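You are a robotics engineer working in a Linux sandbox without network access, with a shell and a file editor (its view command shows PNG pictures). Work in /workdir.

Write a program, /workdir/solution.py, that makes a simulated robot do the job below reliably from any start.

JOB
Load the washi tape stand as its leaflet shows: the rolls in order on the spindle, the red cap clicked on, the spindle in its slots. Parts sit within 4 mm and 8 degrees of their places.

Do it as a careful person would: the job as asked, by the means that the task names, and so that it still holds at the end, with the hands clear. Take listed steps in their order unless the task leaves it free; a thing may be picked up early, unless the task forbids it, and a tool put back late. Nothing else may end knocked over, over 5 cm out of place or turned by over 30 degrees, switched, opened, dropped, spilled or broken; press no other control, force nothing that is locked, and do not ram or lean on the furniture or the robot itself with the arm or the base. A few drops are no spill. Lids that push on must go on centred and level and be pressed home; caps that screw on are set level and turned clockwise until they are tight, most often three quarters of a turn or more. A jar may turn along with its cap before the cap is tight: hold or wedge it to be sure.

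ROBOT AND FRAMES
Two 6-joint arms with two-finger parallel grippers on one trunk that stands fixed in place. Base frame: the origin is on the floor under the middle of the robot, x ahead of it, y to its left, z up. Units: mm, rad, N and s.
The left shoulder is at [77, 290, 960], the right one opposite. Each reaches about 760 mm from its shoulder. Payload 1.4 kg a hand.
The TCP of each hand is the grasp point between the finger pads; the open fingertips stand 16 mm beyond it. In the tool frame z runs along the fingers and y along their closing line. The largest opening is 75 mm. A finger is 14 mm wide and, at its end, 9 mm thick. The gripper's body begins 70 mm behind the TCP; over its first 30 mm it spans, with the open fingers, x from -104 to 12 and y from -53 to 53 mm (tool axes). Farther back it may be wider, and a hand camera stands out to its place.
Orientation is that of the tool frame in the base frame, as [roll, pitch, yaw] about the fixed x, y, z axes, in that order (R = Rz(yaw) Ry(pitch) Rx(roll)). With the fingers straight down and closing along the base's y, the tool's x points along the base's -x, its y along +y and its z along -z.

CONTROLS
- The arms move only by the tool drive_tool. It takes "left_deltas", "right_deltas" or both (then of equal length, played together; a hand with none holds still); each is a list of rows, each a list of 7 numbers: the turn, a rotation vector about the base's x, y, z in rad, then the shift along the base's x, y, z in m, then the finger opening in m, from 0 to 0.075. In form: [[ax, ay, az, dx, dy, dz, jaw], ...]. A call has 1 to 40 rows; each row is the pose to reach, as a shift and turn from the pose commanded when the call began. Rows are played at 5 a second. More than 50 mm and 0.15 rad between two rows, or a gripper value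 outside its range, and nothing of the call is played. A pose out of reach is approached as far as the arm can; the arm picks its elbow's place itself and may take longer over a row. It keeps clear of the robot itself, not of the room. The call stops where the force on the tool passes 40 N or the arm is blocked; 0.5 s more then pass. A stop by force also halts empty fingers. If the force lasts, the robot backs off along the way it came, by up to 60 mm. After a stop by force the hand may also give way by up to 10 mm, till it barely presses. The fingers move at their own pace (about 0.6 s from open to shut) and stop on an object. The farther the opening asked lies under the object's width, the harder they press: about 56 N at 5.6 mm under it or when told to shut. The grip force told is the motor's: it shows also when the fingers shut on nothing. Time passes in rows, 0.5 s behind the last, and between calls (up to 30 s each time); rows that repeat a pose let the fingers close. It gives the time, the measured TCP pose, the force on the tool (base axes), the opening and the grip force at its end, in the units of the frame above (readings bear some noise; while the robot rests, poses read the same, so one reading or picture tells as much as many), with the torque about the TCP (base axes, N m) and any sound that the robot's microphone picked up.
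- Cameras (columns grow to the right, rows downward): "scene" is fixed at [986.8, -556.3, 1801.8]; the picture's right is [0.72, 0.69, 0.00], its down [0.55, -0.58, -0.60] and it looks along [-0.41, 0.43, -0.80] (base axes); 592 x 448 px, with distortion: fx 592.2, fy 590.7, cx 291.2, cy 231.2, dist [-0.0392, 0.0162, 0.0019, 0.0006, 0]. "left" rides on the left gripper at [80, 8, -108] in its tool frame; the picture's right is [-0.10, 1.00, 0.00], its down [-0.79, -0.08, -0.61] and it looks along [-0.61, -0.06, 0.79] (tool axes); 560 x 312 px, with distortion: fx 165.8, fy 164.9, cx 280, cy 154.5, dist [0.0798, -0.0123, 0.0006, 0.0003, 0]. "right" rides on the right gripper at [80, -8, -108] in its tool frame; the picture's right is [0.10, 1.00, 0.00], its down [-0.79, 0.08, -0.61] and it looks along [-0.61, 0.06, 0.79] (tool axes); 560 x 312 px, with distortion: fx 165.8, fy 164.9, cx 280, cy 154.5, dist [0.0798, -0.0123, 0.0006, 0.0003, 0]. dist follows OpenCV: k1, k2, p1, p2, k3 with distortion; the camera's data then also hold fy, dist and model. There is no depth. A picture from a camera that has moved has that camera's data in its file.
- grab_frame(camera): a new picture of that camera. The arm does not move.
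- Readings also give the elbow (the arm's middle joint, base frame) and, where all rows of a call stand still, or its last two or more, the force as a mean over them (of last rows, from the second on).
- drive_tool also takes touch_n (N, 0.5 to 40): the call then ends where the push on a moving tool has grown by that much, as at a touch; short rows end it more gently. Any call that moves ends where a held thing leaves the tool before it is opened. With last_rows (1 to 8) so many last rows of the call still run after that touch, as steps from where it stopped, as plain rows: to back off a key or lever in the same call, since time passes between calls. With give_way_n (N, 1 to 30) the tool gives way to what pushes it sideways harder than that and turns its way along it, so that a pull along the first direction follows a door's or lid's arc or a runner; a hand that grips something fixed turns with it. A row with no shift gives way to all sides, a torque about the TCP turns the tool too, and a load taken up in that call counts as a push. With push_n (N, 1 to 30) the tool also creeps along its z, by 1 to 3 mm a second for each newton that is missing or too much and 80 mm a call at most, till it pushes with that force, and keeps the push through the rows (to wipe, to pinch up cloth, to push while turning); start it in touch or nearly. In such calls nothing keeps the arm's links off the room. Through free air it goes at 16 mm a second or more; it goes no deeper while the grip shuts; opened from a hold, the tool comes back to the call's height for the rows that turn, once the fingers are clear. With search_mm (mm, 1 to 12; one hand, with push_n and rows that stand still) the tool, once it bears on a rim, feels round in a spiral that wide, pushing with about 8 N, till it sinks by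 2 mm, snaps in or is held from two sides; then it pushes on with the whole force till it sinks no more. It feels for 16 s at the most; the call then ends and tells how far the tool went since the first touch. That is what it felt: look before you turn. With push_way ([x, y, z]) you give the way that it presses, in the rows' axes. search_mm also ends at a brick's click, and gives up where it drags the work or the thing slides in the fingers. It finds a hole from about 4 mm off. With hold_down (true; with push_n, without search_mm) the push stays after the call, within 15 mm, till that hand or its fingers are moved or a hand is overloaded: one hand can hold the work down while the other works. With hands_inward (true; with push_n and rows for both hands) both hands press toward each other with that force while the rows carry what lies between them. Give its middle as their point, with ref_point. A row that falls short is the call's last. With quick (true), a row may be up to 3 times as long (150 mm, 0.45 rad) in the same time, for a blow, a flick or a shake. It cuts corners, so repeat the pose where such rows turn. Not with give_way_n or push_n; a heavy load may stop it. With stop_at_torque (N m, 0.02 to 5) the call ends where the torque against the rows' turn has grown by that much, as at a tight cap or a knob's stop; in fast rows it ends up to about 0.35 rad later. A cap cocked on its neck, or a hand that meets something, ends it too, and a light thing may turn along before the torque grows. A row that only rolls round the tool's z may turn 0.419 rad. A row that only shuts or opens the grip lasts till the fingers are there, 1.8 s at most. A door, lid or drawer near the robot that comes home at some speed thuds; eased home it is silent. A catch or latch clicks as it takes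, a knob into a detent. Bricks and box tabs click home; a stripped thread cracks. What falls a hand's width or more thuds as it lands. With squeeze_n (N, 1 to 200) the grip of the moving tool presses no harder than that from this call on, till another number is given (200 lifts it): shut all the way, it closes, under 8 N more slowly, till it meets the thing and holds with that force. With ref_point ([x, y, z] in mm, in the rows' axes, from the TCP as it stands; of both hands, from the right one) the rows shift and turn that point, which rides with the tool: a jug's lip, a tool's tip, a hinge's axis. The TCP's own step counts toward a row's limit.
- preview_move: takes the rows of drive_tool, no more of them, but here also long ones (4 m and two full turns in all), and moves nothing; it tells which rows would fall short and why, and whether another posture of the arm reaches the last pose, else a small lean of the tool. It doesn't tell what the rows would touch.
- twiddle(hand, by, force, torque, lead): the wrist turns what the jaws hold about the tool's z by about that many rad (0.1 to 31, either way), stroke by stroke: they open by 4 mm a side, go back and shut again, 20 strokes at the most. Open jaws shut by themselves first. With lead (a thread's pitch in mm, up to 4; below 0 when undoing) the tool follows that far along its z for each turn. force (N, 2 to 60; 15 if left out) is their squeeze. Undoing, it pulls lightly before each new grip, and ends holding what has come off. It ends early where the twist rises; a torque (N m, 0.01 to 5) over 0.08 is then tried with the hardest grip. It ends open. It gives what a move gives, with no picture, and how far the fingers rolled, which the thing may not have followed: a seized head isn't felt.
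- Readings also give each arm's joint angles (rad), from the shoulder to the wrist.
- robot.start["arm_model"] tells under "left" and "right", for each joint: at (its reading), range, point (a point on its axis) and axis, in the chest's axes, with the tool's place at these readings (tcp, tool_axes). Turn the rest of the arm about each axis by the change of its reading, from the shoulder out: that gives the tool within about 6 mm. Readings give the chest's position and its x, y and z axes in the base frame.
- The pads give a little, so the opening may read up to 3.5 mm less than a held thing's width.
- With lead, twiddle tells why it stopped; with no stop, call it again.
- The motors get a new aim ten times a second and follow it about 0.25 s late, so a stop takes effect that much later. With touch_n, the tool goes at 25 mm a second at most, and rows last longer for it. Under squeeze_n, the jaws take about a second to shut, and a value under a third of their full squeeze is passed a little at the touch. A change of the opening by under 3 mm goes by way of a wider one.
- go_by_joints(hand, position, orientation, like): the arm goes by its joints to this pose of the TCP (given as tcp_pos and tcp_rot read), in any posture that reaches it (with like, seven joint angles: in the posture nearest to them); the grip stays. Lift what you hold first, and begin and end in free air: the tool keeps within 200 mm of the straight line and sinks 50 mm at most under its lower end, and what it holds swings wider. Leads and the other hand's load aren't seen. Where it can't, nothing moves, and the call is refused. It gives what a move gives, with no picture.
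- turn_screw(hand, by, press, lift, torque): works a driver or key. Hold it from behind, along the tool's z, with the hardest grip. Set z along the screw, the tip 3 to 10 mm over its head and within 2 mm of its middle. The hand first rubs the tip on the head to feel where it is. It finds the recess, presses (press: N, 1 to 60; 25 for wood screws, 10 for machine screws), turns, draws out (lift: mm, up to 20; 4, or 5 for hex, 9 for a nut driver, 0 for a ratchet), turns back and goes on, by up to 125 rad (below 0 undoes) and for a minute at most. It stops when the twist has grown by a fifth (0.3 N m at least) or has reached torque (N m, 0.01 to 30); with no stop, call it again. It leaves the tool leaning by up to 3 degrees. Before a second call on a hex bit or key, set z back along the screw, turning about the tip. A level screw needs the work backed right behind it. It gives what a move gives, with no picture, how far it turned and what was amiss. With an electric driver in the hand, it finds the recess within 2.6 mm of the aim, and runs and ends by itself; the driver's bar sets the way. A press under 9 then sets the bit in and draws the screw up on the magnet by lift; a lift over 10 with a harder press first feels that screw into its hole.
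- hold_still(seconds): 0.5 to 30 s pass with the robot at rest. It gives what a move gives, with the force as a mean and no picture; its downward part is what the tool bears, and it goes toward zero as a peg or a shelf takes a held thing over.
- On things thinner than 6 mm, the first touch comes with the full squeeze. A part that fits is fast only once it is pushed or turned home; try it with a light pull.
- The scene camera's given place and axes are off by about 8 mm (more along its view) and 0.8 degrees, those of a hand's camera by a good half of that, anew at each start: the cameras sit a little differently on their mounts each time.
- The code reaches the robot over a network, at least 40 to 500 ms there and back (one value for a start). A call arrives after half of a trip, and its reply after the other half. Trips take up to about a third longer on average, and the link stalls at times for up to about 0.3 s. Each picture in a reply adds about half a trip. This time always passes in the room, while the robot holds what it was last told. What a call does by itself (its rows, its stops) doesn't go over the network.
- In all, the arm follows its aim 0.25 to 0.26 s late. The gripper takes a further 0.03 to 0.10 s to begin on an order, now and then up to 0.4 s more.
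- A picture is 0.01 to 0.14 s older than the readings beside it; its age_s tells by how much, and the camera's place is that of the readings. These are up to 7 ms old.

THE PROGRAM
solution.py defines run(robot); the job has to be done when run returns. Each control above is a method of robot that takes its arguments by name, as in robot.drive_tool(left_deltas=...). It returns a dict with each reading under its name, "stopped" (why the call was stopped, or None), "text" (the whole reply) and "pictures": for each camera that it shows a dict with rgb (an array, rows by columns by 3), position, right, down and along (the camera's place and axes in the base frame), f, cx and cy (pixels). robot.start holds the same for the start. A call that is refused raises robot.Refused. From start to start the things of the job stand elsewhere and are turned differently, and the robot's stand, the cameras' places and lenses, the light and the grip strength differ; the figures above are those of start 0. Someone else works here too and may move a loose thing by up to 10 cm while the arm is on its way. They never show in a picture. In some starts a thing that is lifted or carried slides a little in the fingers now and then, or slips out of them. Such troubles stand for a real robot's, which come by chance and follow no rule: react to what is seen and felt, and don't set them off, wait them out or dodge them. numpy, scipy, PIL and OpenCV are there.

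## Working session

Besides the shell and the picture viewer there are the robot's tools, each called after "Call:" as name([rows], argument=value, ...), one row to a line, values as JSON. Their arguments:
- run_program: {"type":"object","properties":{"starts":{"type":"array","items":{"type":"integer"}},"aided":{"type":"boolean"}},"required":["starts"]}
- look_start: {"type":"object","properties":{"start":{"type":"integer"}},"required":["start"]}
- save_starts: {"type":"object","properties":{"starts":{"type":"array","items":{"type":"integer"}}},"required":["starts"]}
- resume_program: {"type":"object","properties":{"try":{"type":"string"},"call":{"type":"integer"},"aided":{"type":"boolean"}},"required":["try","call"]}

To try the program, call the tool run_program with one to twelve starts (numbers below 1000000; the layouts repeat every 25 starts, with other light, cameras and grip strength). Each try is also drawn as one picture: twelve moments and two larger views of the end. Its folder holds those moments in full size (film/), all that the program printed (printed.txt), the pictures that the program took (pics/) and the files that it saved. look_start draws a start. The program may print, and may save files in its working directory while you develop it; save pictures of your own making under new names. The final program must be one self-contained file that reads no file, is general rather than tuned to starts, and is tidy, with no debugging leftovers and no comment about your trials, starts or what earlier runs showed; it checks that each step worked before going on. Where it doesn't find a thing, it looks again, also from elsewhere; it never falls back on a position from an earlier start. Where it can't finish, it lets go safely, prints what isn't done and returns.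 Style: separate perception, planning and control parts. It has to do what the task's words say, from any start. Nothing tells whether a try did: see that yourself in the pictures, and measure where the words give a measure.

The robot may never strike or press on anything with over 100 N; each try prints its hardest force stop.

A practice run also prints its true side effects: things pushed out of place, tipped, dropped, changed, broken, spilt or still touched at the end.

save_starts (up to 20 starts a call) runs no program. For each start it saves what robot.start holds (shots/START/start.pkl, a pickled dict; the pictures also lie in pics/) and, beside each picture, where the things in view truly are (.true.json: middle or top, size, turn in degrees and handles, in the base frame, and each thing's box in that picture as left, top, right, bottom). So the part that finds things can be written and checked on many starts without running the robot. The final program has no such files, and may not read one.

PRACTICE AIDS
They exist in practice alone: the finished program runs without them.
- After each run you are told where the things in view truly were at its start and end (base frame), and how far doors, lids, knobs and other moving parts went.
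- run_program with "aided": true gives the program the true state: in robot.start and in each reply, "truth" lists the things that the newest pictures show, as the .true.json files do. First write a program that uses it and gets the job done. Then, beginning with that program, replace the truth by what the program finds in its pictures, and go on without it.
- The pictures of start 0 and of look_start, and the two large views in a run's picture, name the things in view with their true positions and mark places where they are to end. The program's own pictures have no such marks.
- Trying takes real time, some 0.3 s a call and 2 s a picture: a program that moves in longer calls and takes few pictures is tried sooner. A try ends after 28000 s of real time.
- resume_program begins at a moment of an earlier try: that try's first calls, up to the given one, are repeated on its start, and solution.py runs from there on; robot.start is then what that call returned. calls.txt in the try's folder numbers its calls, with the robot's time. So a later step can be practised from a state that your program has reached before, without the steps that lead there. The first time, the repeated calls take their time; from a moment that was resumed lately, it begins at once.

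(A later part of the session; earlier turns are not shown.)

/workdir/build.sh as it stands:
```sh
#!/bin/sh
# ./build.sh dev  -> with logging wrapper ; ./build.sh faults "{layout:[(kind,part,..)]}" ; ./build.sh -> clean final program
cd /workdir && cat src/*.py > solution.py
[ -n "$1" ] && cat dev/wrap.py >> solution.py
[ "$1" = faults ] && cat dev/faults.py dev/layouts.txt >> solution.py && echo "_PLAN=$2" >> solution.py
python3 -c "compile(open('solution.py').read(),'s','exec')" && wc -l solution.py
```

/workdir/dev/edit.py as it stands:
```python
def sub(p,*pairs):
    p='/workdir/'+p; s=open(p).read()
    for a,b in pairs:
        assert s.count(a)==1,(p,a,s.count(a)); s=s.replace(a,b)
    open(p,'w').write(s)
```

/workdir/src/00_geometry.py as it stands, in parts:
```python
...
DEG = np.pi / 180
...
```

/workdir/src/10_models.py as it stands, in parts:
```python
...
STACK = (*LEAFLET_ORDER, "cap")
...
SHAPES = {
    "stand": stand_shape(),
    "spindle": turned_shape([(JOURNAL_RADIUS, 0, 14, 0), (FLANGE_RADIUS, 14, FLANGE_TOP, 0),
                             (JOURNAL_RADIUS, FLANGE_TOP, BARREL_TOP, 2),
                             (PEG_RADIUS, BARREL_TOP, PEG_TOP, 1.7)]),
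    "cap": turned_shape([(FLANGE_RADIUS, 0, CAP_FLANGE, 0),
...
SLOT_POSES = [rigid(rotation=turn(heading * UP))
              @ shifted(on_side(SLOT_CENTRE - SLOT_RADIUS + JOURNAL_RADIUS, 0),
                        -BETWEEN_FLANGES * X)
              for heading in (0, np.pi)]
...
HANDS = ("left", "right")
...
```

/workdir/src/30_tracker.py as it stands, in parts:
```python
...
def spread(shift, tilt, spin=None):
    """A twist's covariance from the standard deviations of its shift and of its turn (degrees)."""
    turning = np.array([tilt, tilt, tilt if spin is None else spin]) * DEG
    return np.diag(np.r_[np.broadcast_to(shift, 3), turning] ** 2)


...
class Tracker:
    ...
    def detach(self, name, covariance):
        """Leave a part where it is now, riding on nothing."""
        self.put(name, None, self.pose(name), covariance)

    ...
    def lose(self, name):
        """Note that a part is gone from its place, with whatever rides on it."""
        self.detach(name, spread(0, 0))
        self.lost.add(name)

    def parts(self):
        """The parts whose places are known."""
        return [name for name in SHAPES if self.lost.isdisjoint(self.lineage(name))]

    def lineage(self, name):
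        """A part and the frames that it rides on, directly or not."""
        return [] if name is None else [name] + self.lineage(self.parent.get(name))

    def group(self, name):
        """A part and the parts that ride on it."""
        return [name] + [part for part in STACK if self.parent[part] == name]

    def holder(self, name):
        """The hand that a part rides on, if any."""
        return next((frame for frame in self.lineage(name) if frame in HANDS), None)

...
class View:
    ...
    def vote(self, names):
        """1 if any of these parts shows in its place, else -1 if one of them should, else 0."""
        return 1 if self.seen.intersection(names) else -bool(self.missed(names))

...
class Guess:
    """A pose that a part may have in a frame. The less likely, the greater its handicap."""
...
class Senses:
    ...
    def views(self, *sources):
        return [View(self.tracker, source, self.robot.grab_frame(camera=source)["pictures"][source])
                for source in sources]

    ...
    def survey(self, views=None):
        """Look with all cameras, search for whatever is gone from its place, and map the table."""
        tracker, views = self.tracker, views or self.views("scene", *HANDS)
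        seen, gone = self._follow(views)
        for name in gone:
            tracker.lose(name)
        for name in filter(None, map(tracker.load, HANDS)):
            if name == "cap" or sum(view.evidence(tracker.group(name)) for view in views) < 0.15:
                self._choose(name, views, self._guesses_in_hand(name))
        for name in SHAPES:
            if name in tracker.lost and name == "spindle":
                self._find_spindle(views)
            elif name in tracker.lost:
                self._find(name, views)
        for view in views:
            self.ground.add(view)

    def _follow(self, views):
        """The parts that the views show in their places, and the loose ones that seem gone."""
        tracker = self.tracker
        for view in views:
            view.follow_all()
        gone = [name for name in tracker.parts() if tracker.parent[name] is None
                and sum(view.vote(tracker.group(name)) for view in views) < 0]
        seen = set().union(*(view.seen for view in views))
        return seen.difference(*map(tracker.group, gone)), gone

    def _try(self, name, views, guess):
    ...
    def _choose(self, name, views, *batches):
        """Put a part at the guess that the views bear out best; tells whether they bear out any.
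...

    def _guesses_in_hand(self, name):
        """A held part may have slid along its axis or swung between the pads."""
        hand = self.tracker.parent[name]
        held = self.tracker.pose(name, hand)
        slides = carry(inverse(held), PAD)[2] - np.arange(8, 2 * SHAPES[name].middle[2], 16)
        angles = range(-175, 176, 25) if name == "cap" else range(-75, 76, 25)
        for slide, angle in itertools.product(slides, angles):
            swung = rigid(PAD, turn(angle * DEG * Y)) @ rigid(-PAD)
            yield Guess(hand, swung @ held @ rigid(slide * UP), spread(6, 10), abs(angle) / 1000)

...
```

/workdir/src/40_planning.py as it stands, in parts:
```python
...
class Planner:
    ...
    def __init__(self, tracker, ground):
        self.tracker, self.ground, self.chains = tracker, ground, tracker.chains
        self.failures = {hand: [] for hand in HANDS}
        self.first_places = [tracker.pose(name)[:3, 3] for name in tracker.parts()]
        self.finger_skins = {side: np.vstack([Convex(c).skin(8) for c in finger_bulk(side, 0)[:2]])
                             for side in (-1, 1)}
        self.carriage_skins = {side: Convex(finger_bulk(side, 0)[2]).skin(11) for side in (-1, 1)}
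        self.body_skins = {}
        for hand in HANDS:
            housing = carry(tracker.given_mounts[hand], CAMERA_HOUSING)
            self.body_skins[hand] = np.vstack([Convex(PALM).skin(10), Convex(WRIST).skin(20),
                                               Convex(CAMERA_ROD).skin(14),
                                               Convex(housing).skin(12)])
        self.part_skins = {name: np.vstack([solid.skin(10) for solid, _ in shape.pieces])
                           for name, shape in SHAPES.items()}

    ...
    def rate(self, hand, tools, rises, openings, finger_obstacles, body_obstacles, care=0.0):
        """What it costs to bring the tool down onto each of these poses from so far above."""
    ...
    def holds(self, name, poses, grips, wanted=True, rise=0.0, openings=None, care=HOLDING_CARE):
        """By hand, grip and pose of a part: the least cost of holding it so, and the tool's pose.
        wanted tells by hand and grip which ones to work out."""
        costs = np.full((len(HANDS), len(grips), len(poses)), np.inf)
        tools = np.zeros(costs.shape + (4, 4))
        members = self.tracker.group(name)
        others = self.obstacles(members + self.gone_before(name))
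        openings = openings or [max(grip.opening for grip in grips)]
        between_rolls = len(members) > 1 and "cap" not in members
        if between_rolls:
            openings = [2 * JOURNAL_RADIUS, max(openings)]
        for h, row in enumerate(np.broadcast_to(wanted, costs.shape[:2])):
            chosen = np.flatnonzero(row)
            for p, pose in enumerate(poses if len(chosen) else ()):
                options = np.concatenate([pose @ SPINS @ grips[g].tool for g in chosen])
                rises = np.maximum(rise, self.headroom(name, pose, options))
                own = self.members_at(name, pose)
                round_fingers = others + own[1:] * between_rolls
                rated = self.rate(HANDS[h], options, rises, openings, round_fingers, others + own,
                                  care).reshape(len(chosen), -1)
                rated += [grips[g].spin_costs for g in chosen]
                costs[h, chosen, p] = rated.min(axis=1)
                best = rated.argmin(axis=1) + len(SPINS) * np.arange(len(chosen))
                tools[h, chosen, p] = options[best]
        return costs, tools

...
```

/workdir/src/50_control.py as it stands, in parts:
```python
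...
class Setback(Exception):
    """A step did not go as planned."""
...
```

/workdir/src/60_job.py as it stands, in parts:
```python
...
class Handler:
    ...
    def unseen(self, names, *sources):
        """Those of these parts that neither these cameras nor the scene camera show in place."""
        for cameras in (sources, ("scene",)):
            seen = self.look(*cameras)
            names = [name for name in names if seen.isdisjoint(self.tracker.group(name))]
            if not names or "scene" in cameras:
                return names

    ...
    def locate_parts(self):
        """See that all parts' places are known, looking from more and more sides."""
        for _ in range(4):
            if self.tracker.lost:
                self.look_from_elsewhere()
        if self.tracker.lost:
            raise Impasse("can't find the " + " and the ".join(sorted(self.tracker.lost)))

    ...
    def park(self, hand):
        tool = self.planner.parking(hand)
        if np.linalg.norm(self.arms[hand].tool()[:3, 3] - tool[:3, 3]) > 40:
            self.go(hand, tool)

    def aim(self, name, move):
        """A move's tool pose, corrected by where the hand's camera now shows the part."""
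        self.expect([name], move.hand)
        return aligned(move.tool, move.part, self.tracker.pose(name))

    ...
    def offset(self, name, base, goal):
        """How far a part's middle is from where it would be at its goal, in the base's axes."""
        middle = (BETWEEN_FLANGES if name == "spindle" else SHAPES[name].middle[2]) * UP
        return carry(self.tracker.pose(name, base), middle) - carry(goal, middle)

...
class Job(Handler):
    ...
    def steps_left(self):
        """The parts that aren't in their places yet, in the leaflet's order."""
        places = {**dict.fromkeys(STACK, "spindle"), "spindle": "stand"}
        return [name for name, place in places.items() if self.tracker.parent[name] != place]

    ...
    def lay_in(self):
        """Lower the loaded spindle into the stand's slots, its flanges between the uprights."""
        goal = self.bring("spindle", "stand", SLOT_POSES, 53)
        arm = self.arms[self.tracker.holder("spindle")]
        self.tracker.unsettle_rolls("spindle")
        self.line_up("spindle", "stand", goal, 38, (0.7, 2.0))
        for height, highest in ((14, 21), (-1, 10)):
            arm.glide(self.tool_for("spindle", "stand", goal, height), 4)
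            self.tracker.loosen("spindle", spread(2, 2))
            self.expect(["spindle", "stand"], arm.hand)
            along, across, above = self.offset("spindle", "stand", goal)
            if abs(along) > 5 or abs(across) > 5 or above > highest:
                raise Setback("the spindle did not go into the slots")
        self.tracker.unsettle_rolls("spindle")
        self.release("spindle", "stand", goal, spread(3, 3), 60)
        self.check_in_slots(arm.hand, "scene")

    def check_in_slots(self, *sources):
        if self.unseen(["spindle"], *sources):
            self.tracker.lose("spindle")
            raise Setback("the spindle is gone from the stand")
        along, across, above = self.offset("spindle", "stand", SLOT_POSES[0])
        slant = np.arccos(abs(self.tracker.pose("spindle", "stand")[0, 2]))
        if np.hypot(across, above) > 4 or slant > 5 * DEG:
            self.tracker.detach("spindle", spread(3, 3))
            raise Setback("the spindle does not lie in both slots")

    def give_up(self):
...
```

```bash
cd /workdir; cat > /tmp/fix.py <<'EOF'
import sys; sys.path.insert(0,'dev')
from edit import sub
sub('src/30_tracker.py',
 ('''        """A part and the parts that ride on it."""
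        return [name] + [part for part in STACK if self.parent[part] == name]
''','''        """A part and the parts that are threaded on it."""
        return [name] + [part for part in STACK if self.parent[part] == name]

    def burden(self, name):
        """A part and all that rides on it, directly or not."""
        return [part for part in SHAPES if name in self.lineage(part)]
'''),
 ('''        tracker, views = self.tracker, views or self.views("scene", *HANDS)
        seen, gone = self._follow(views)
        for name in gone:
''','''        tracker, views = self.tracker, views or self.views("scene", *HANDS)
        if "spindle" in tracker.lost:
            self._choose("spindle", views, self._guesses_in_slots())
        for name in self._follow(views)[1]:
'''),
 ('''                and sum(view.vote(tracker.group(name)) for view in views) < 0]
''','''                and sum(view.vote(tracker.burden(name)) for view in views) < 0]
'''),
 ('''        return seen.difference(*map(tracker.group, gone)), gone
''','''        return seen.difference(*map(tracker.burden, gone)), gone
'''),
 ('''    def _guesses_in_hand(self, name):
''','''    def _guesses_in_slots(self):
        """The loaded spindle may lie in the stand, either way round."""
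        if "stand" in self.tracker.parts() and "cap" in self.tracker.group("spindle"):
            for pose in SLOT_POSES:
                yield Guess("stand", pose, spread(4, 4))

    def _guesses_in_hand(self, name):
'''),
 ('''        tracker, views = self.tracker, views or self.views("scene", *HANDS)
''','''        tracker, views = self.tracker, views or self.views("scene", *HANDS)
'''))
sub('src/40_planning.py',
 ('''                rated = self.rate(HANDS[h], options, rises, openings, round_fingers, others + own,
                                  care).reshape(len(chosen), -1)
''','''                round_body = others + own * (self.tracker.holder(name) is None)
                rated = self.rate(HANDS[h], options, rises, openings, round_fingers, round_body,
                                  care).reshape(len(chosen), -1)
'''))
sub('src/60_job.py',
 ('''    def aim(self, name, move):
''','''    def clear_hands(self):
        for hand in HANDS:
            self.park(hand)

    def aim(self, name, move):
'''),
 ('''        for hand in HANDS:
            self.park(hand)
        self.check_in_slots("scene")
''','''        self.clear_hands()
        self.check_in_slots()
        self.clear_hands()
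'''),
 ('''        self.check_in_slots(arm.hand, "scene")

    def check_in_slots(self, *sources):
        if self.unseen(["spindle"], *sources):
            self.tracker.lose("spindle")
            raise Setback("the spindle is gone from the stand")
        along, across, above = self.offset("spindle", "stand", SLOT_POSES[0])
        slant = np.arccos(abs(self.tracker.pose("spindle", "stand")[0, 2]))
        if np.hypot(across, above) > 4 or slant > 5 * DEG:
            self.tracker.detach("spindle", spread(3, 3))
            raise Setback("the spindle does not lie in both slots")
''','''        self.check_in_slots()

    def check_in_slots(self):
        """See that the loaded spindle lies in both slots, if need be by looking from elsewhere."""
        tracker = self.tracker
        if self.unseen(["spindle"], "scene", *HANDS):
            tracker.lose("spindle")
            self.locate_parts()
        along, across, above = self.offset("spindle", "stand", SLOT_POSES[0])
        slant = np.arccos(abs(tracker.pose("spindle", "stand")[0, 2]))
        if self.steps_left() or abs(along) > 6 or np.hypot(across, above) > 4 or slant > 5 * DEG:
            tracker.detach("spindle", spread(3, 3))
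            raise Setback("the spindle does not lie in both slots")
'''))
EOF
python3 /tmp/fix.py; ./build.sh dev; cat dev/runlog.py dev/lib.py; cat dev/t_drop.py | head -40
```

```text
2488 solution.py
from lib import *
def load(run):
    L=pickle.load(open(glob.glob(f'/workdir/runs/{run}/log.pkl')[0],'rb'))
    for n,k,o in L:
        for p in o['pictures'].values(): p['rgb']=cv2.imdecode(p['rgb'],1)
    return L
def moves(L):
    """yield (index, hand, q before, aims, q after)"""
    st=L[0][2]; ch={h:Chain(st,h) for h in HANDS}; cmd={h:pose_from_reading(st,h) for h in HANDS}; q={h:ch[h].rest for h in HANDS}
    for i,(n,k,o) in enumerate(L):
        if n!='drive_tool': continue
        for h in HANDS:
            if h+'_deltas' not in k: continue
            r=np.array(k[h+'_deltas']); P=rigid(cmd[h][:3,3]+r[:,3:6]*1000,Rotation.from_rotvec(r[:,:3]).as_matrix()@cmd[h][:3,:3]); cmd[h]=P[-1]
            aims=ch[h].solve(P)[0]; after=ch[h].solve(pose_from_reading(o,h),aims[-1])[0]
            yield i,h,q[h],aims,after,o; q[h]=after
import os
os.environ['OMP_NUM_THREADS']=os.environ['OPENBLAS_NUM_THREADS']='1'
import glob,pickle,sys,time
for _f in sorted(glob.glob('/workdir/src/*.py')): exec(compile(open(_f).read(),_f,'exec'))
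from truth import truth,start,SH
np.set_printoptions(suppress=True,linewidth=170,precision=2)
from t_plan import *
# random drops: is there a plan?
def case(seed):
    rng=np.random.default_rng(seed)
    s=int(rng.integers(25)); k=int(rng.integers(6)); name=(*STACK,'spindle')[k]
    tr,g=senses(s); P=Planner(tr,g)
    for n in STACK[:k]: tr.put(n,'spindle',rigid(seat_height(n)*UP),spread(1,1))
    p0=tr.pose(name)[:3,3]; p1=tr.pose('stand' if name=='spindle' else 'spindle')[:3,3]
    rests=RESTS[name]; ri=int(rng.integers(len(rests))) if name!='spindle' else 1
    for _ in range(200):
        p=p0+(p1-p0)*rng.uniform(0,1)+np.r_[rng.normal(0,45,2),0]
        pose=on_table(*p[:2],rng.uniform(0,2*np.pi))@rests[ri][0]
        pts=np.vstack([carry(at,P.part_skins[m]) for m,(sh,at) in zip(tr.group(name),P.members_at(name,pose))])
        gap=P.gaps(pts,P.obstacles(tr.group(name)))
        if gap>1 and p[0]>290 and g.intrusion(pts).max()==0: break
    else: return None
    tr.put(name,None,pose,spread(1,1))
    return s,name,ri,gap,tr,P
def goals(tr,name): return (tr.pose('stand')@np.array(SLOT_POSES),53) if name=='spindle' else (tr.pose('spindle')@landings(name),lead_in(name))
if __name__=='__main__':
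  for seed in range(int(sys.argv[1]),int(sys.argv[2])):
    c=case(seed)
    if c is None: continue
    s,name,ri,gap,tr,P=c; p=tr.pose(name)[:2,3]; t0=time.time()
    o,ok=bring(P,name,*goals(tr,name))
    print('OK ' if ok else 'BAD',seed,'L',s,name,'rest',ri,p.round(),'gap %.0f'%gap,o,'%.0fs'%(time.time()-t0),flush=True)
```

```bash
cd /workdir && awk 'length>100 {print FILENAME": "FNR}' src/*.py; wc -l src/*.py; cat build.sh; ls; diff -r src src_bak9
```

```text
   218 src/00_geometry.py
   220 src/10_models.py
   333 src/20_vision.py
   544 src/30_tracker.py
   505 src/40_planning.py
   193 src/50_control.py
   407 src/60_job.py
  2420 total
#!/bin/sh
# ./build.sh dev  -> with logging wrapper ; ./build.sh faults "{layout:[(kind,part,..)]}" ; ./build.sh -> clean final program
cd /workdir && cat src/*.py > solution.py
[ -n "$1" ] && cat dev/wrap.py >> solution.py
[ "$1" = faults ] && cat dev/faults.py dev/layouts.txt >> solution.py && echo "_PLAN=$2" >> solution.py
python3 -c "compile(open('solution.py').read(),'s','exec')" && wc -l solution.py
build.sh
dev
pics
runs
shots
solution.py
solution_clean_v1.py.txt
src
src_bak1
src_bak2
src_bak3
src_bak4
src_bak5
src_bak6
src_bak7
src_bak8
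src_bak9
start0
diff -r src/30_tracker.py src_bak9/30_tracker.py
100c100
<         """A part and the parts that are threaded on it."""
---
>         """A part and the parts that ride on it."""
103,106d102
<     def burden(self, name):
<         """A part and all that rides on it, directly or not."""
<         return [part for part in SHAPES if name in self.lineage(part)]
< 
433,435c429,430
<         if "spindle" in tracker.lost:
<             self._choose("spindle", views, self._guesses_in_slots())
<         for name in self._follow(views)[1]:
---
>         seen, gone = self._follow(views)
>         for name in gone:
454c449
<                 and sum(view.vote(tracker.burden(name)) for view in views) < 0]
---
>                 and sum(view.vote(tracker.group(name)) for view in views) < 0]
456c451
<         return seen.difference(*map(tracker.burden, gone)), gone
---
>         return seen.difference(*map(tracker.group, gone)), gone
502,507d496
< 
<     def _guesses_in_slots(self):
<         """The loaded spindle may lie in the stand, either way round."""
<         if "stand" in self.tracker.parts() and "cap" in self.tracker.group("spindle"):
<             for pose in SLOT_POSES:
<                 yield Guess("stand", pose, spread(4, 4))
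diff -r src/40_planning.py src_bak9/40_planning.py
293,294c293
<                 round_body = others + own * (self.tracker.holder(name) is None)
<                 rated = self.rate(HANDS[h], options, rises, openings, round_fingers, round_body,
---
>                 rated = self.rate(HANDS[h], options, rises, openings, round_fingers, others + own,
diff -r src/60_job.py src_bak9/60_job.py
69,72d68
<     def clear_hands(self):
<         for hand in HANDS:
<             self.park(hand)
< 
297,299c293,295
<         self.clear_hands()
<         self.check_in_slots()
<         self.clear_hands()
---
>         for hand in HANDS:
>             self.park(hand)
>         self.check_in_slots("scene")
381c377
<         self.check_in_slots()
---
>         self.check_in_slots(arm.hand, "scene")
383,388c379,382
<     def check_in_slots(self):
<         """See that the loaded spindle lies in both slots, if need be by looking from elsewhere."""
<         tracker = self.tracker
<         if self.unseen(["spindle"], "scene", *HANDS):
<             tracker.lose("spindle")
<             self.locate_parts()
---
>     def check_in_slots(self, *sources):
>         if self.unseen(["spindle"], *sources):
>             self.tracker.lose("spindle")
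>             raise Setback("the spindle is gone from the stand")
390,392c384,386
<         slant = np.arccos(abs(tracker.pose("spindle", "stand")[0, 2]))
<         if self.steps_left() or abs(along) > 6 or np.hypot(across, above) > 4 or slant > 5 * DEG:
<             tracker.detach("spindle", spread(3, 3))
---
>         slant = np.arccos(abs(self.tracker.pose("spindle", "stand")[0, 2]))
>         if np.hypot(across, above) > 4 or slant > 5 * DEG:
>             self.tracker.detach("spindle", spread(3, 3))
```

```bash
cd /workdir && cat src/60_job.py
```

```text
# ======================================================================================
# The job
# ======================================================================================

class Handler:
    """The basic acts: looking, going, picking up and letting go, each one checked."""

    def __init__(self, robot):
        chains = {hand: Chain(robot.start, hand) for hand in HANDS}
        self.senses = Senses(robot, chains)
        self.tracker = self.senses.tracker
        self.planner = Planner(self.tracker, self.senses.ground)
        self.arms = {hand: Arm(robot, hand, self.tracker) for hand in HANDS}
        self.lookouts = itertools.cycle(self.planner.lookouts())
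        self.last_move = None

    # ---- looking

    def look(self, *sources):
        """The parts that new pictures show where they should be."""
        seen = self.senses.look(*sources)
        if self.senses.displaced:
            raise Setback("the " + " and the ".join(sorted(self.senses.displaced)) + " moved")
        return seen

    def unseen(self, names, *sources):
        """Those of these parts that neither these cameras nor the scene camera show in place."""
        for cameras in (sources, ("scene",)):
            seen = self.look(*cameras)
            names = [name for name in names if seen.isdisjoint(self.tracker.group(name))]
            if not names or "scene" in cameras:
                return names

    def expect(self, names, *sources):
        for name in self.unseen(names, *sources):
            raise Setback(f"the {name} is not where it should be")

    def look_from_elsewhere(self):
        hand, tool = next(self.lookouts)
        self.park(other_hand(hand))
        self.go(hand, tool)
        self.senses.survey()

    def locate_parts(self):
        """See that all parts' places are known, looking from more and more sides."""
        for _ in range(4):
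            if self.tracker.lost:
                self.look_from_elsewhere()
        if self.tracker.lost:
            raise Impasse("can't find the " + " and the ".join(sorted(self.tracker.lost)))

    # ---- going

    def go(self, hand, tool):
        arm = self.arms[hand]
        arm.anchor()
        way = self.planner.way(hand, tool, max(arm.opening, arm.jaw))
        if way is None:
            raise Stuck(hand, "it is out of reach")
        arm.travel(way)

    def park(self, hand):
        tool = self.planner.parking(hand)
        if np.linalg.norm(self.arms[hand].tool()[:3, 3] - tool[:3, 3]) > 40:
            self.go(hand, tool)

    def clear_hands(self):
        for hand in HANDS:
            self.park(hand)

    def aim(self, name, move):
        """A move's tool pose, corrected by where the hand's camera now shows the part."""
        self.expect([name], move.hand)
        return aligned(move.tool, move.part, self.tracker.pose(name))

    def hover(self, name, move):
        """Bring the hand to rest right above the pose that it is to take on a part."""
        arm, rise = self.arms[move.hand], self.planner.headroom(name, move.part, move.tool)
        self.park(other_hand(move.hand))
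        arm.jaw = move.grip.opening
        tool = aligned(move.tool, move.part, self.tracker.pose(name))
        self.go(move.hand, shifted(tool, (rise + 15) * UP))
        arm.settle(shifted(self.aim(name, move), rise * UP), 1.5)

    def straddle(self, name, move):
        """Bring the open fingers down round a part."""
        arm = self.arms[move.hand]
        for tolerance in (3.0, 3.8, 4.6):
            self.hover(name, move)
            arm.descend(self.aim(name, move))
            self.tracker.loosen(name, spread_on_table(move.part, 1, 0))
            self.look(move.hand)
            tool = aligned(move.tool, move.part, self.tracker.pose(name))
            if np.linalg.norm((tool - arm.tool())[:3, 3]) < tolerance:
                return
            arm.rise(self.planner.headroom(name, move.part, move.tool))
        raise Stuck(move.hand, f"the fingers won't come down round the {name}")

    def line_up(self, name, base, goal, height, tolerance):
        """Hold a part so high over its goal, a pose on another part, to within a tolerance
        along that part's x and y."""
        tracker, arm = self.tracker, self.arms[self.tracker.holder(name)]
        tracker.loosen(name, spread(2, 2))
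        self.expect([name, base], arm.hand, "scene")
        tool = self.tool_for(name, base, goal, height)
        for attempt in range(5):
            arm.settle(tool, min(*tolerance, 0.8))
            self.expect([name, base], arm.hand)
            tool = self.tool_for(name, base, goal, height)
            miss = (tool - arm.tool())[:3, 3] @ tracker.pose(base)[:3, :2]
            if np.linalg.norm(miss / (np.array(tolerance) + 0.25 * attempt)) < 1:
                return
        raise Stuck(arm.hand, f"the {name} won't line up with the {base}")

    def feed(self, name, goal, mouth, play):
        """Lower a lined-up part past the height where it goes over the spindle, in steps so
        short that it can't tip the spindle over by landing on it."""
        arm = self.arms[self.tracker.holder(name)]
        for depth in (5, 9, 13, 17):
            arm.glide(self.tool_for(name, "spindle", goal, mouth - depth), 4)
            *aside, above = self.offset(name, "spindle", goal)
            if np.hypot(*aside) > play or above < mouth - 4.5:
                break
        self.expect([name, "spindle"], arm.hand)
        *aside, above = self.offset(name, "spindle", goal)
        if np.hypot(*aside) > play or above > mouth - 2.5:
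            raise Setback(f"the {name} did not go over the spindle")

    def tool_for(self, name, base, goal, height=0.0):
        """The tool's pose that puts a held part so high over a pose on another part."""
        tracker = self.tracker
        return aligned(tracker.pose(tracker.holder(name)), tracker.pose(name),
                       shifted(tracker.pose(base) @ goal, height * UP))

    def offset(self, name, base, goal):
        """How far a part's middle is from where it would be at its goal, in the base's axes."""
        middle = (BETWEEN_FLANGES if name == "spindle" else SHAPES[name].middle[2]) * UP
        return carry(self.tracker.pose(name, base), middle) - carry(goal, middle)

    # ---- taking and leaving

    def pick(self, name, move):
        tracker, arm = self.tracker, self.arms[move.hand]
        self.straddle(name, move)
        arm.set_jaw(0)
        if not -4.5 < arm.opening - move.grip.width < 2.5:
            raise Setback(f"the fingers did not close on the {name}")
        held = tracker.pose(name, arm.hand)
        if name in LEAFLET_ORDER and not -65 < Grip(inverse(held), 0).tilt < 115:
            held = held @ upside_down(name)
        pinch = carry(inverse(held), PAD)[2] * UP
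        rotation = swing(held[:3, 2], unit(held[:3, 2] * (1, 0, 1))) @ held[:3, :3]
        centred = rigid(carry(held, pinch) * (1, 0, 1) - rotation @ pinch, rotation)
        tracker.put(name, arm.hand, centred, spread(2, 2))
        arm.weight = 0.2 * len(tracker.group(name))
        arm.rise(25, 8)
        tracker.unsettle_rolls(name)
        self.expect([name], arm.hand)

    def drag(self, name, move):
        """Bear lightly on a roll's rim and pull it nearer."""
        tracker, arm = self.tracker, self.arms[move.hand]
        self.hover(name, move)
        tool = self.aim(name, move)
        goal = shifted(tracker.pose(name), move.pull)
        tracker.put(name, None, goal, spread_on_table(goal, 20, 0))
        arm.glide(tool, 4, push=1.0)
        arm.glide(shifted(tool, move.pull), 4, push=1.5)
        arm.rise(40, 8)
        self.expect([name], arm.hand)

    def release(self, name, parent, local, doubt, rise):
        """Let a part go, draw the hand up, and see that the part stayed."""
        arm = self.arms[self.tracker.holder(name)]
        self.tracker.put(name, parent, local, doubt)
        arm.weight = 0.0
        arm.set_jaw(arm.opening + LET_GO)
        arm.rise(rise)
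        if self.unseen([name], arm.hand):
            self.tracker.lose(name)
            raise Setback(f"the {name} did not stay where it was put")

    def set_down(self, name, move):
        arm = self.arms[move.hand]
        self.go(move.hand, shifted(move.tool, 35 * UP))
        self.look(move.hand)
        arm.glide(self.tool_for(name, None, move.part, -0.5), 4)
        rest, slant = settled(name, move.part, np.eye(4)), angle_between(move.part[:3, 2], UP)
        self.release(name, None, rest, spread_on_table(rest, 4 + 10 * slant, 0),
                     self.planner.headroom(name, move.part, move.tool))
        if slant > STEEPEST_FALL * DEG:
            self.tracker.lose(name)
            raise Setback(f"the {name} is turned only halfway up")

    def put_away(self, hand):
        """Set down whatever a hand holds."""
        load = self.tracker.load(hand)
        if load:
            move = self.planner.set_down(load, self.planner.spots(load))
            if not np.isfinite(move.cost):
                raise Impasse(f"no place found to set the {load} down")
            self.set_down(load, move)

    def fetch(self, name, base, goals, rise):
        """Get a part into a hand that can take it to one of these poses on another part or on
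        the table. Returns the move that does that."""
        for hand in HANDS:
            if self.tracker.load(hand) != name:
                self.put_away(hand)
        acts = {"pick": self.pick, "drag": self.drag, "set down": self.set_down}
        for _ in range(10):
            move = self.planner.next_move(name, self.tracker.pose(base) @ np.array(goals), rise)
            if not np.isfinite(move.cost):
                break
            self.last_move = move
            if move.action == "deliver":
                self.park(other_hand(move.hand))
                return move
            acts[move.action](name, move)
        raise Impasse(f"no way found to take the {name} to its place")

    def bring(self, name, base, goals, rise):
        """Carry a part to so high over one of these poses on another part. Returns that pose."""
        move = self.fetch(name, base, goals, rise)
        self.go(move.hand, shifted(move.tool, (rise + 7) * UP))
        return inverse(self.tracker.pose(base)) @ move.part

    def withdraw(self):
        """After a setback: find out what the hands hold, and lift them clear."""
        self.arms["left"].pause(1.5)
        for hand, arm in self.arms.items():
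            load = self.tracker.load(hand)
            if load and arm.opening < 8:
                self.tracker.lose(load)
                arm.weight = 0.0
            if not self.tracker.load(hand) and arm.jaw == 0 and arm.opening > 3:
                arm.set_jaw(arm.opening + LET_GO)
            height = self.planner.clear_height(hand) - arm.tool()[2, 3]
            if height > 3:
                arm.rise(height)


class Job(Handler):
    """The leaflet's steps. After a setback the work goes on from whatever the cameras then show."""

    PATIENCE = 24

    def __init__(self, robot):
        super().__init__(robot)
        self.spindle_touched = False

    def run(self):
        patience, trouble = self.PATIENCE, None
        while patience > 0:
            try:
                if trouble:
                    self.recover(trouble)
                self.work()
                print("Done: the rolls and the cap are on the spindle, and it lies in the stand.")
                return
            except Setback as setback:
                print("Setback:", setback)
                patience, trouble = patience - setback.gravity, setback
        self.give_up()

    def recover(self, trouble):
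        self.withdraw()
        if self.last_move and not (self.tracker.lost or self.senses.displaced):
            self.planner.failures[self.last_move.hand].append(self.last_move.tool)
        self.last_move = None
        for name in self.tracker.parts():
            if self.tracker.parent[name] is None:
                self.tracker.loosen(name, spread_on_table(self.tracker.pose(name), 2, 1))
        self.senses.survey()
        if isinstance(trouble, Impasse):
            self.look_from_elsewhere()

    def steps_left(self):
        """The parts that aren't in their places yet, in the leaflet's order."""
        places = {**dict.fromkeys(STACK, "spindle"), "spindle": "stand"}
        return [name for name, place in places.items() if self.tracker.parent[name] != place]

    def work(self):
        self.locate_parts()
        while self.steps_left():
            name = self.steps_left()[0]
            if name == "spindle":
                self.lay_in()
            elif not self.spindle_is_ready(name):
                self.set_up_spindle(name)
            elif name == "cap":
                self.fit_cap()
            else:
                self.thread(name)
        self.clear_hands()
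        self.check_in_slots()
        self.clear_hands()

    def spindle_is_ready(self, name):
        """Whether the spindle stands on the table where the arms can put this part on it.
        Before the loading begins, an awkward place doesn't count."""
        limit = np.inf if self.spindle_touched else Planner.GOOD_ENOUGH
        return (self.tracker.is_upright("spindle") and not self.tracker.holder("spindle")
                and self.planner.loading_cost(name, self.tracker.pose("spindle")) < limit)

    def set_up_spindle(self, name):
        """Stand the spindle on a free place that the arms reach well."""
        self.spindle_touched = True
        spots = [spot for spot in self.planner.spots("spindle")
                 if self.planner.loading_cost(name, spot) < Planner.GOOD_ENOUGH / 2]
        if not spots:
            raise Impasse("no place found to stand the spindle on")
        self.set_down("spindle", self.fetch("spindle", None, spots, 30))

    def thread(self, roll):
        """Lower a roll over the standing spindle."""
        tracker, seat = self.tracker, seat_height(roll)
        goal = self.bring(roll, "spindle", landings(roll), lead_in(roll))
        arm, level = self.arms[tracker.holder(roll)], goal[2, 3]
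        self.spindle_touched = True
        self.line_up(roll, "spindle", goal, PEG_TOP + 4 - level, (1.3, 1.3))
        self.feed(roll, goal, BARREL_TOP - level, 4.5)
        arm.glide(self.tool_for(roll, "spindle", goal))
        tracker.loosen("spindle", spread_on_table(tracker.pose("spindle"), 2, 0))
        self.release(roll, "spindle", rigid(seat * UP), spread((1.5, 1.5, 0.5), 0.7),
                     lead_in(roll) + 10)

    def fit_cap(self):
        """Set the cap over the peg and press it till it snaps on."""
        goal = self.bring("cap", "spindle", landings("cap"), lead_in("cap"))
        arm = self.arms[self.tracker.holder("cap")]
        self.line_up("cap", "spindle", goal, PEG_TOP + 4 - BARREL_TOP, (0.7, 0.7))
        self.feed("cap", goal, PEG_TOP - BARREL_TOP - 1, 3)
        seated = shifted(arm.tool(), -self.offset("cap", "spindle", goal)[2] * UP)
        if not (self.press_home(arm, seated) or self.cap_holds(arm, seated)):
            raise Setback("the cap did not click on")
        self.tracker.loosen("spindle", spread_on_table(self.tracker.pose("spindle"), 2, 0))
        self.release("cap", "spindle", goal, spread(0.5, 1), 35)

    @staticmethod
    def press_home(arm, seated):
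        """Press harder and harder. Tells whether the cap was heard to snap on."""
        arm.sounds = ""
        with contextlib.suppress(Stuck):
            for force in (8, 12, 16, 20, 23):
                arm.press(seated, force)
                if "snap" in arm.sounds:
                    break
        arm.press(seated, 0)
        return "snap" in arm.sounds

    def cap_holds(self, arm, seated):
        """Lift the cap a little and see whether the spindle comes along."""
        tracker, standing = self.tracker, self.tracker.pose("spindle")
        arm.rise(11, 4)
        tracker.loosen("spindle", spread((2, 2, 10), 2))
        self.senses.look(arm.hand, "scene")
        holds = tracker.pose("cap", "spindle")[2, 3] < BARREL_TOP + 4
        tracker.put("spindle", None, standing, spread_on_table(standing, 3, 0))
        if holds:
            arm.glide(seated, 4)
        return holds

    def lay_in(self):
        """Lower the loaded spindle into the stand's slots, its flanges between the uprights."""
        goal = self.bring("spindle", "stand", SLOT_POSES, 53)
        arm = self.arms[self.tracker.holder("spindle")]
        self.tracker.unsettle_rolls("spindle")
        self.line_up("spindle", "stand", goal, 38, (0.7, 2.0))
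        for height, highest in ((14, 21), (-1, 10)):
            arm.glide(self.tool_for("spindle", "stand", goal, height), 4)
            self.tracker.loosen("spindle", spread(2, 2))
            self.expect(["spindle", "stand"], arm.hand)
            along, across, above = self.offset("spindle", "stand", goal)
            if abs(along) > 5 or abs(across) > 5 or above > highest:
                raise Setback("the spindle did not go into the slots")
        self.tracker.unsettle_rolls("spindle")
        self.release("spindle", "stand", goal, spread(3, 3), 60)
        self.check_in_slots()

    def check_in_slots(self):
        """See that the loaded spindle lies in both slots, if need be by looking from elsewhere."""
        tracker = self.tracker
        if self.unseen(["spindle"], "scene", *HANDS):
            tracker.lose("spindle")
            self.locate_parts()
        along, across, above = self.offset("spindle", "stand", SLOT_POSES[0])
        slant = np.arccos(abs(tracker.pose("spindle", "stand")[0, 2]))
        if self.steps_left() or abs(along) > 6 or np.hypot(across, above) > 4 or slant > 5 * DEG:
            tracker.detach("spindle", spread(3, 3))
            raise Setback("the spindle does not lie in both slots")

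    def give_up(self):
        """Put down whatever is held, clear the hands, and say what is left to do."""
        for act, hand in itertools.product((self.put_away, self.put_away, self.park), HANDS):
            with contextlib.suppress(Setback):
                self.withdraw()
                act(hand)
        left = ["the spindle into the stand" if name == "spindle" else
                f"the {name} onto the spindle" for name in self.steps_left()]
        print("Not done:", ", ".join(left) or "the last check, with the hands clear")


def run(robot):
    Job(robot).run()
```

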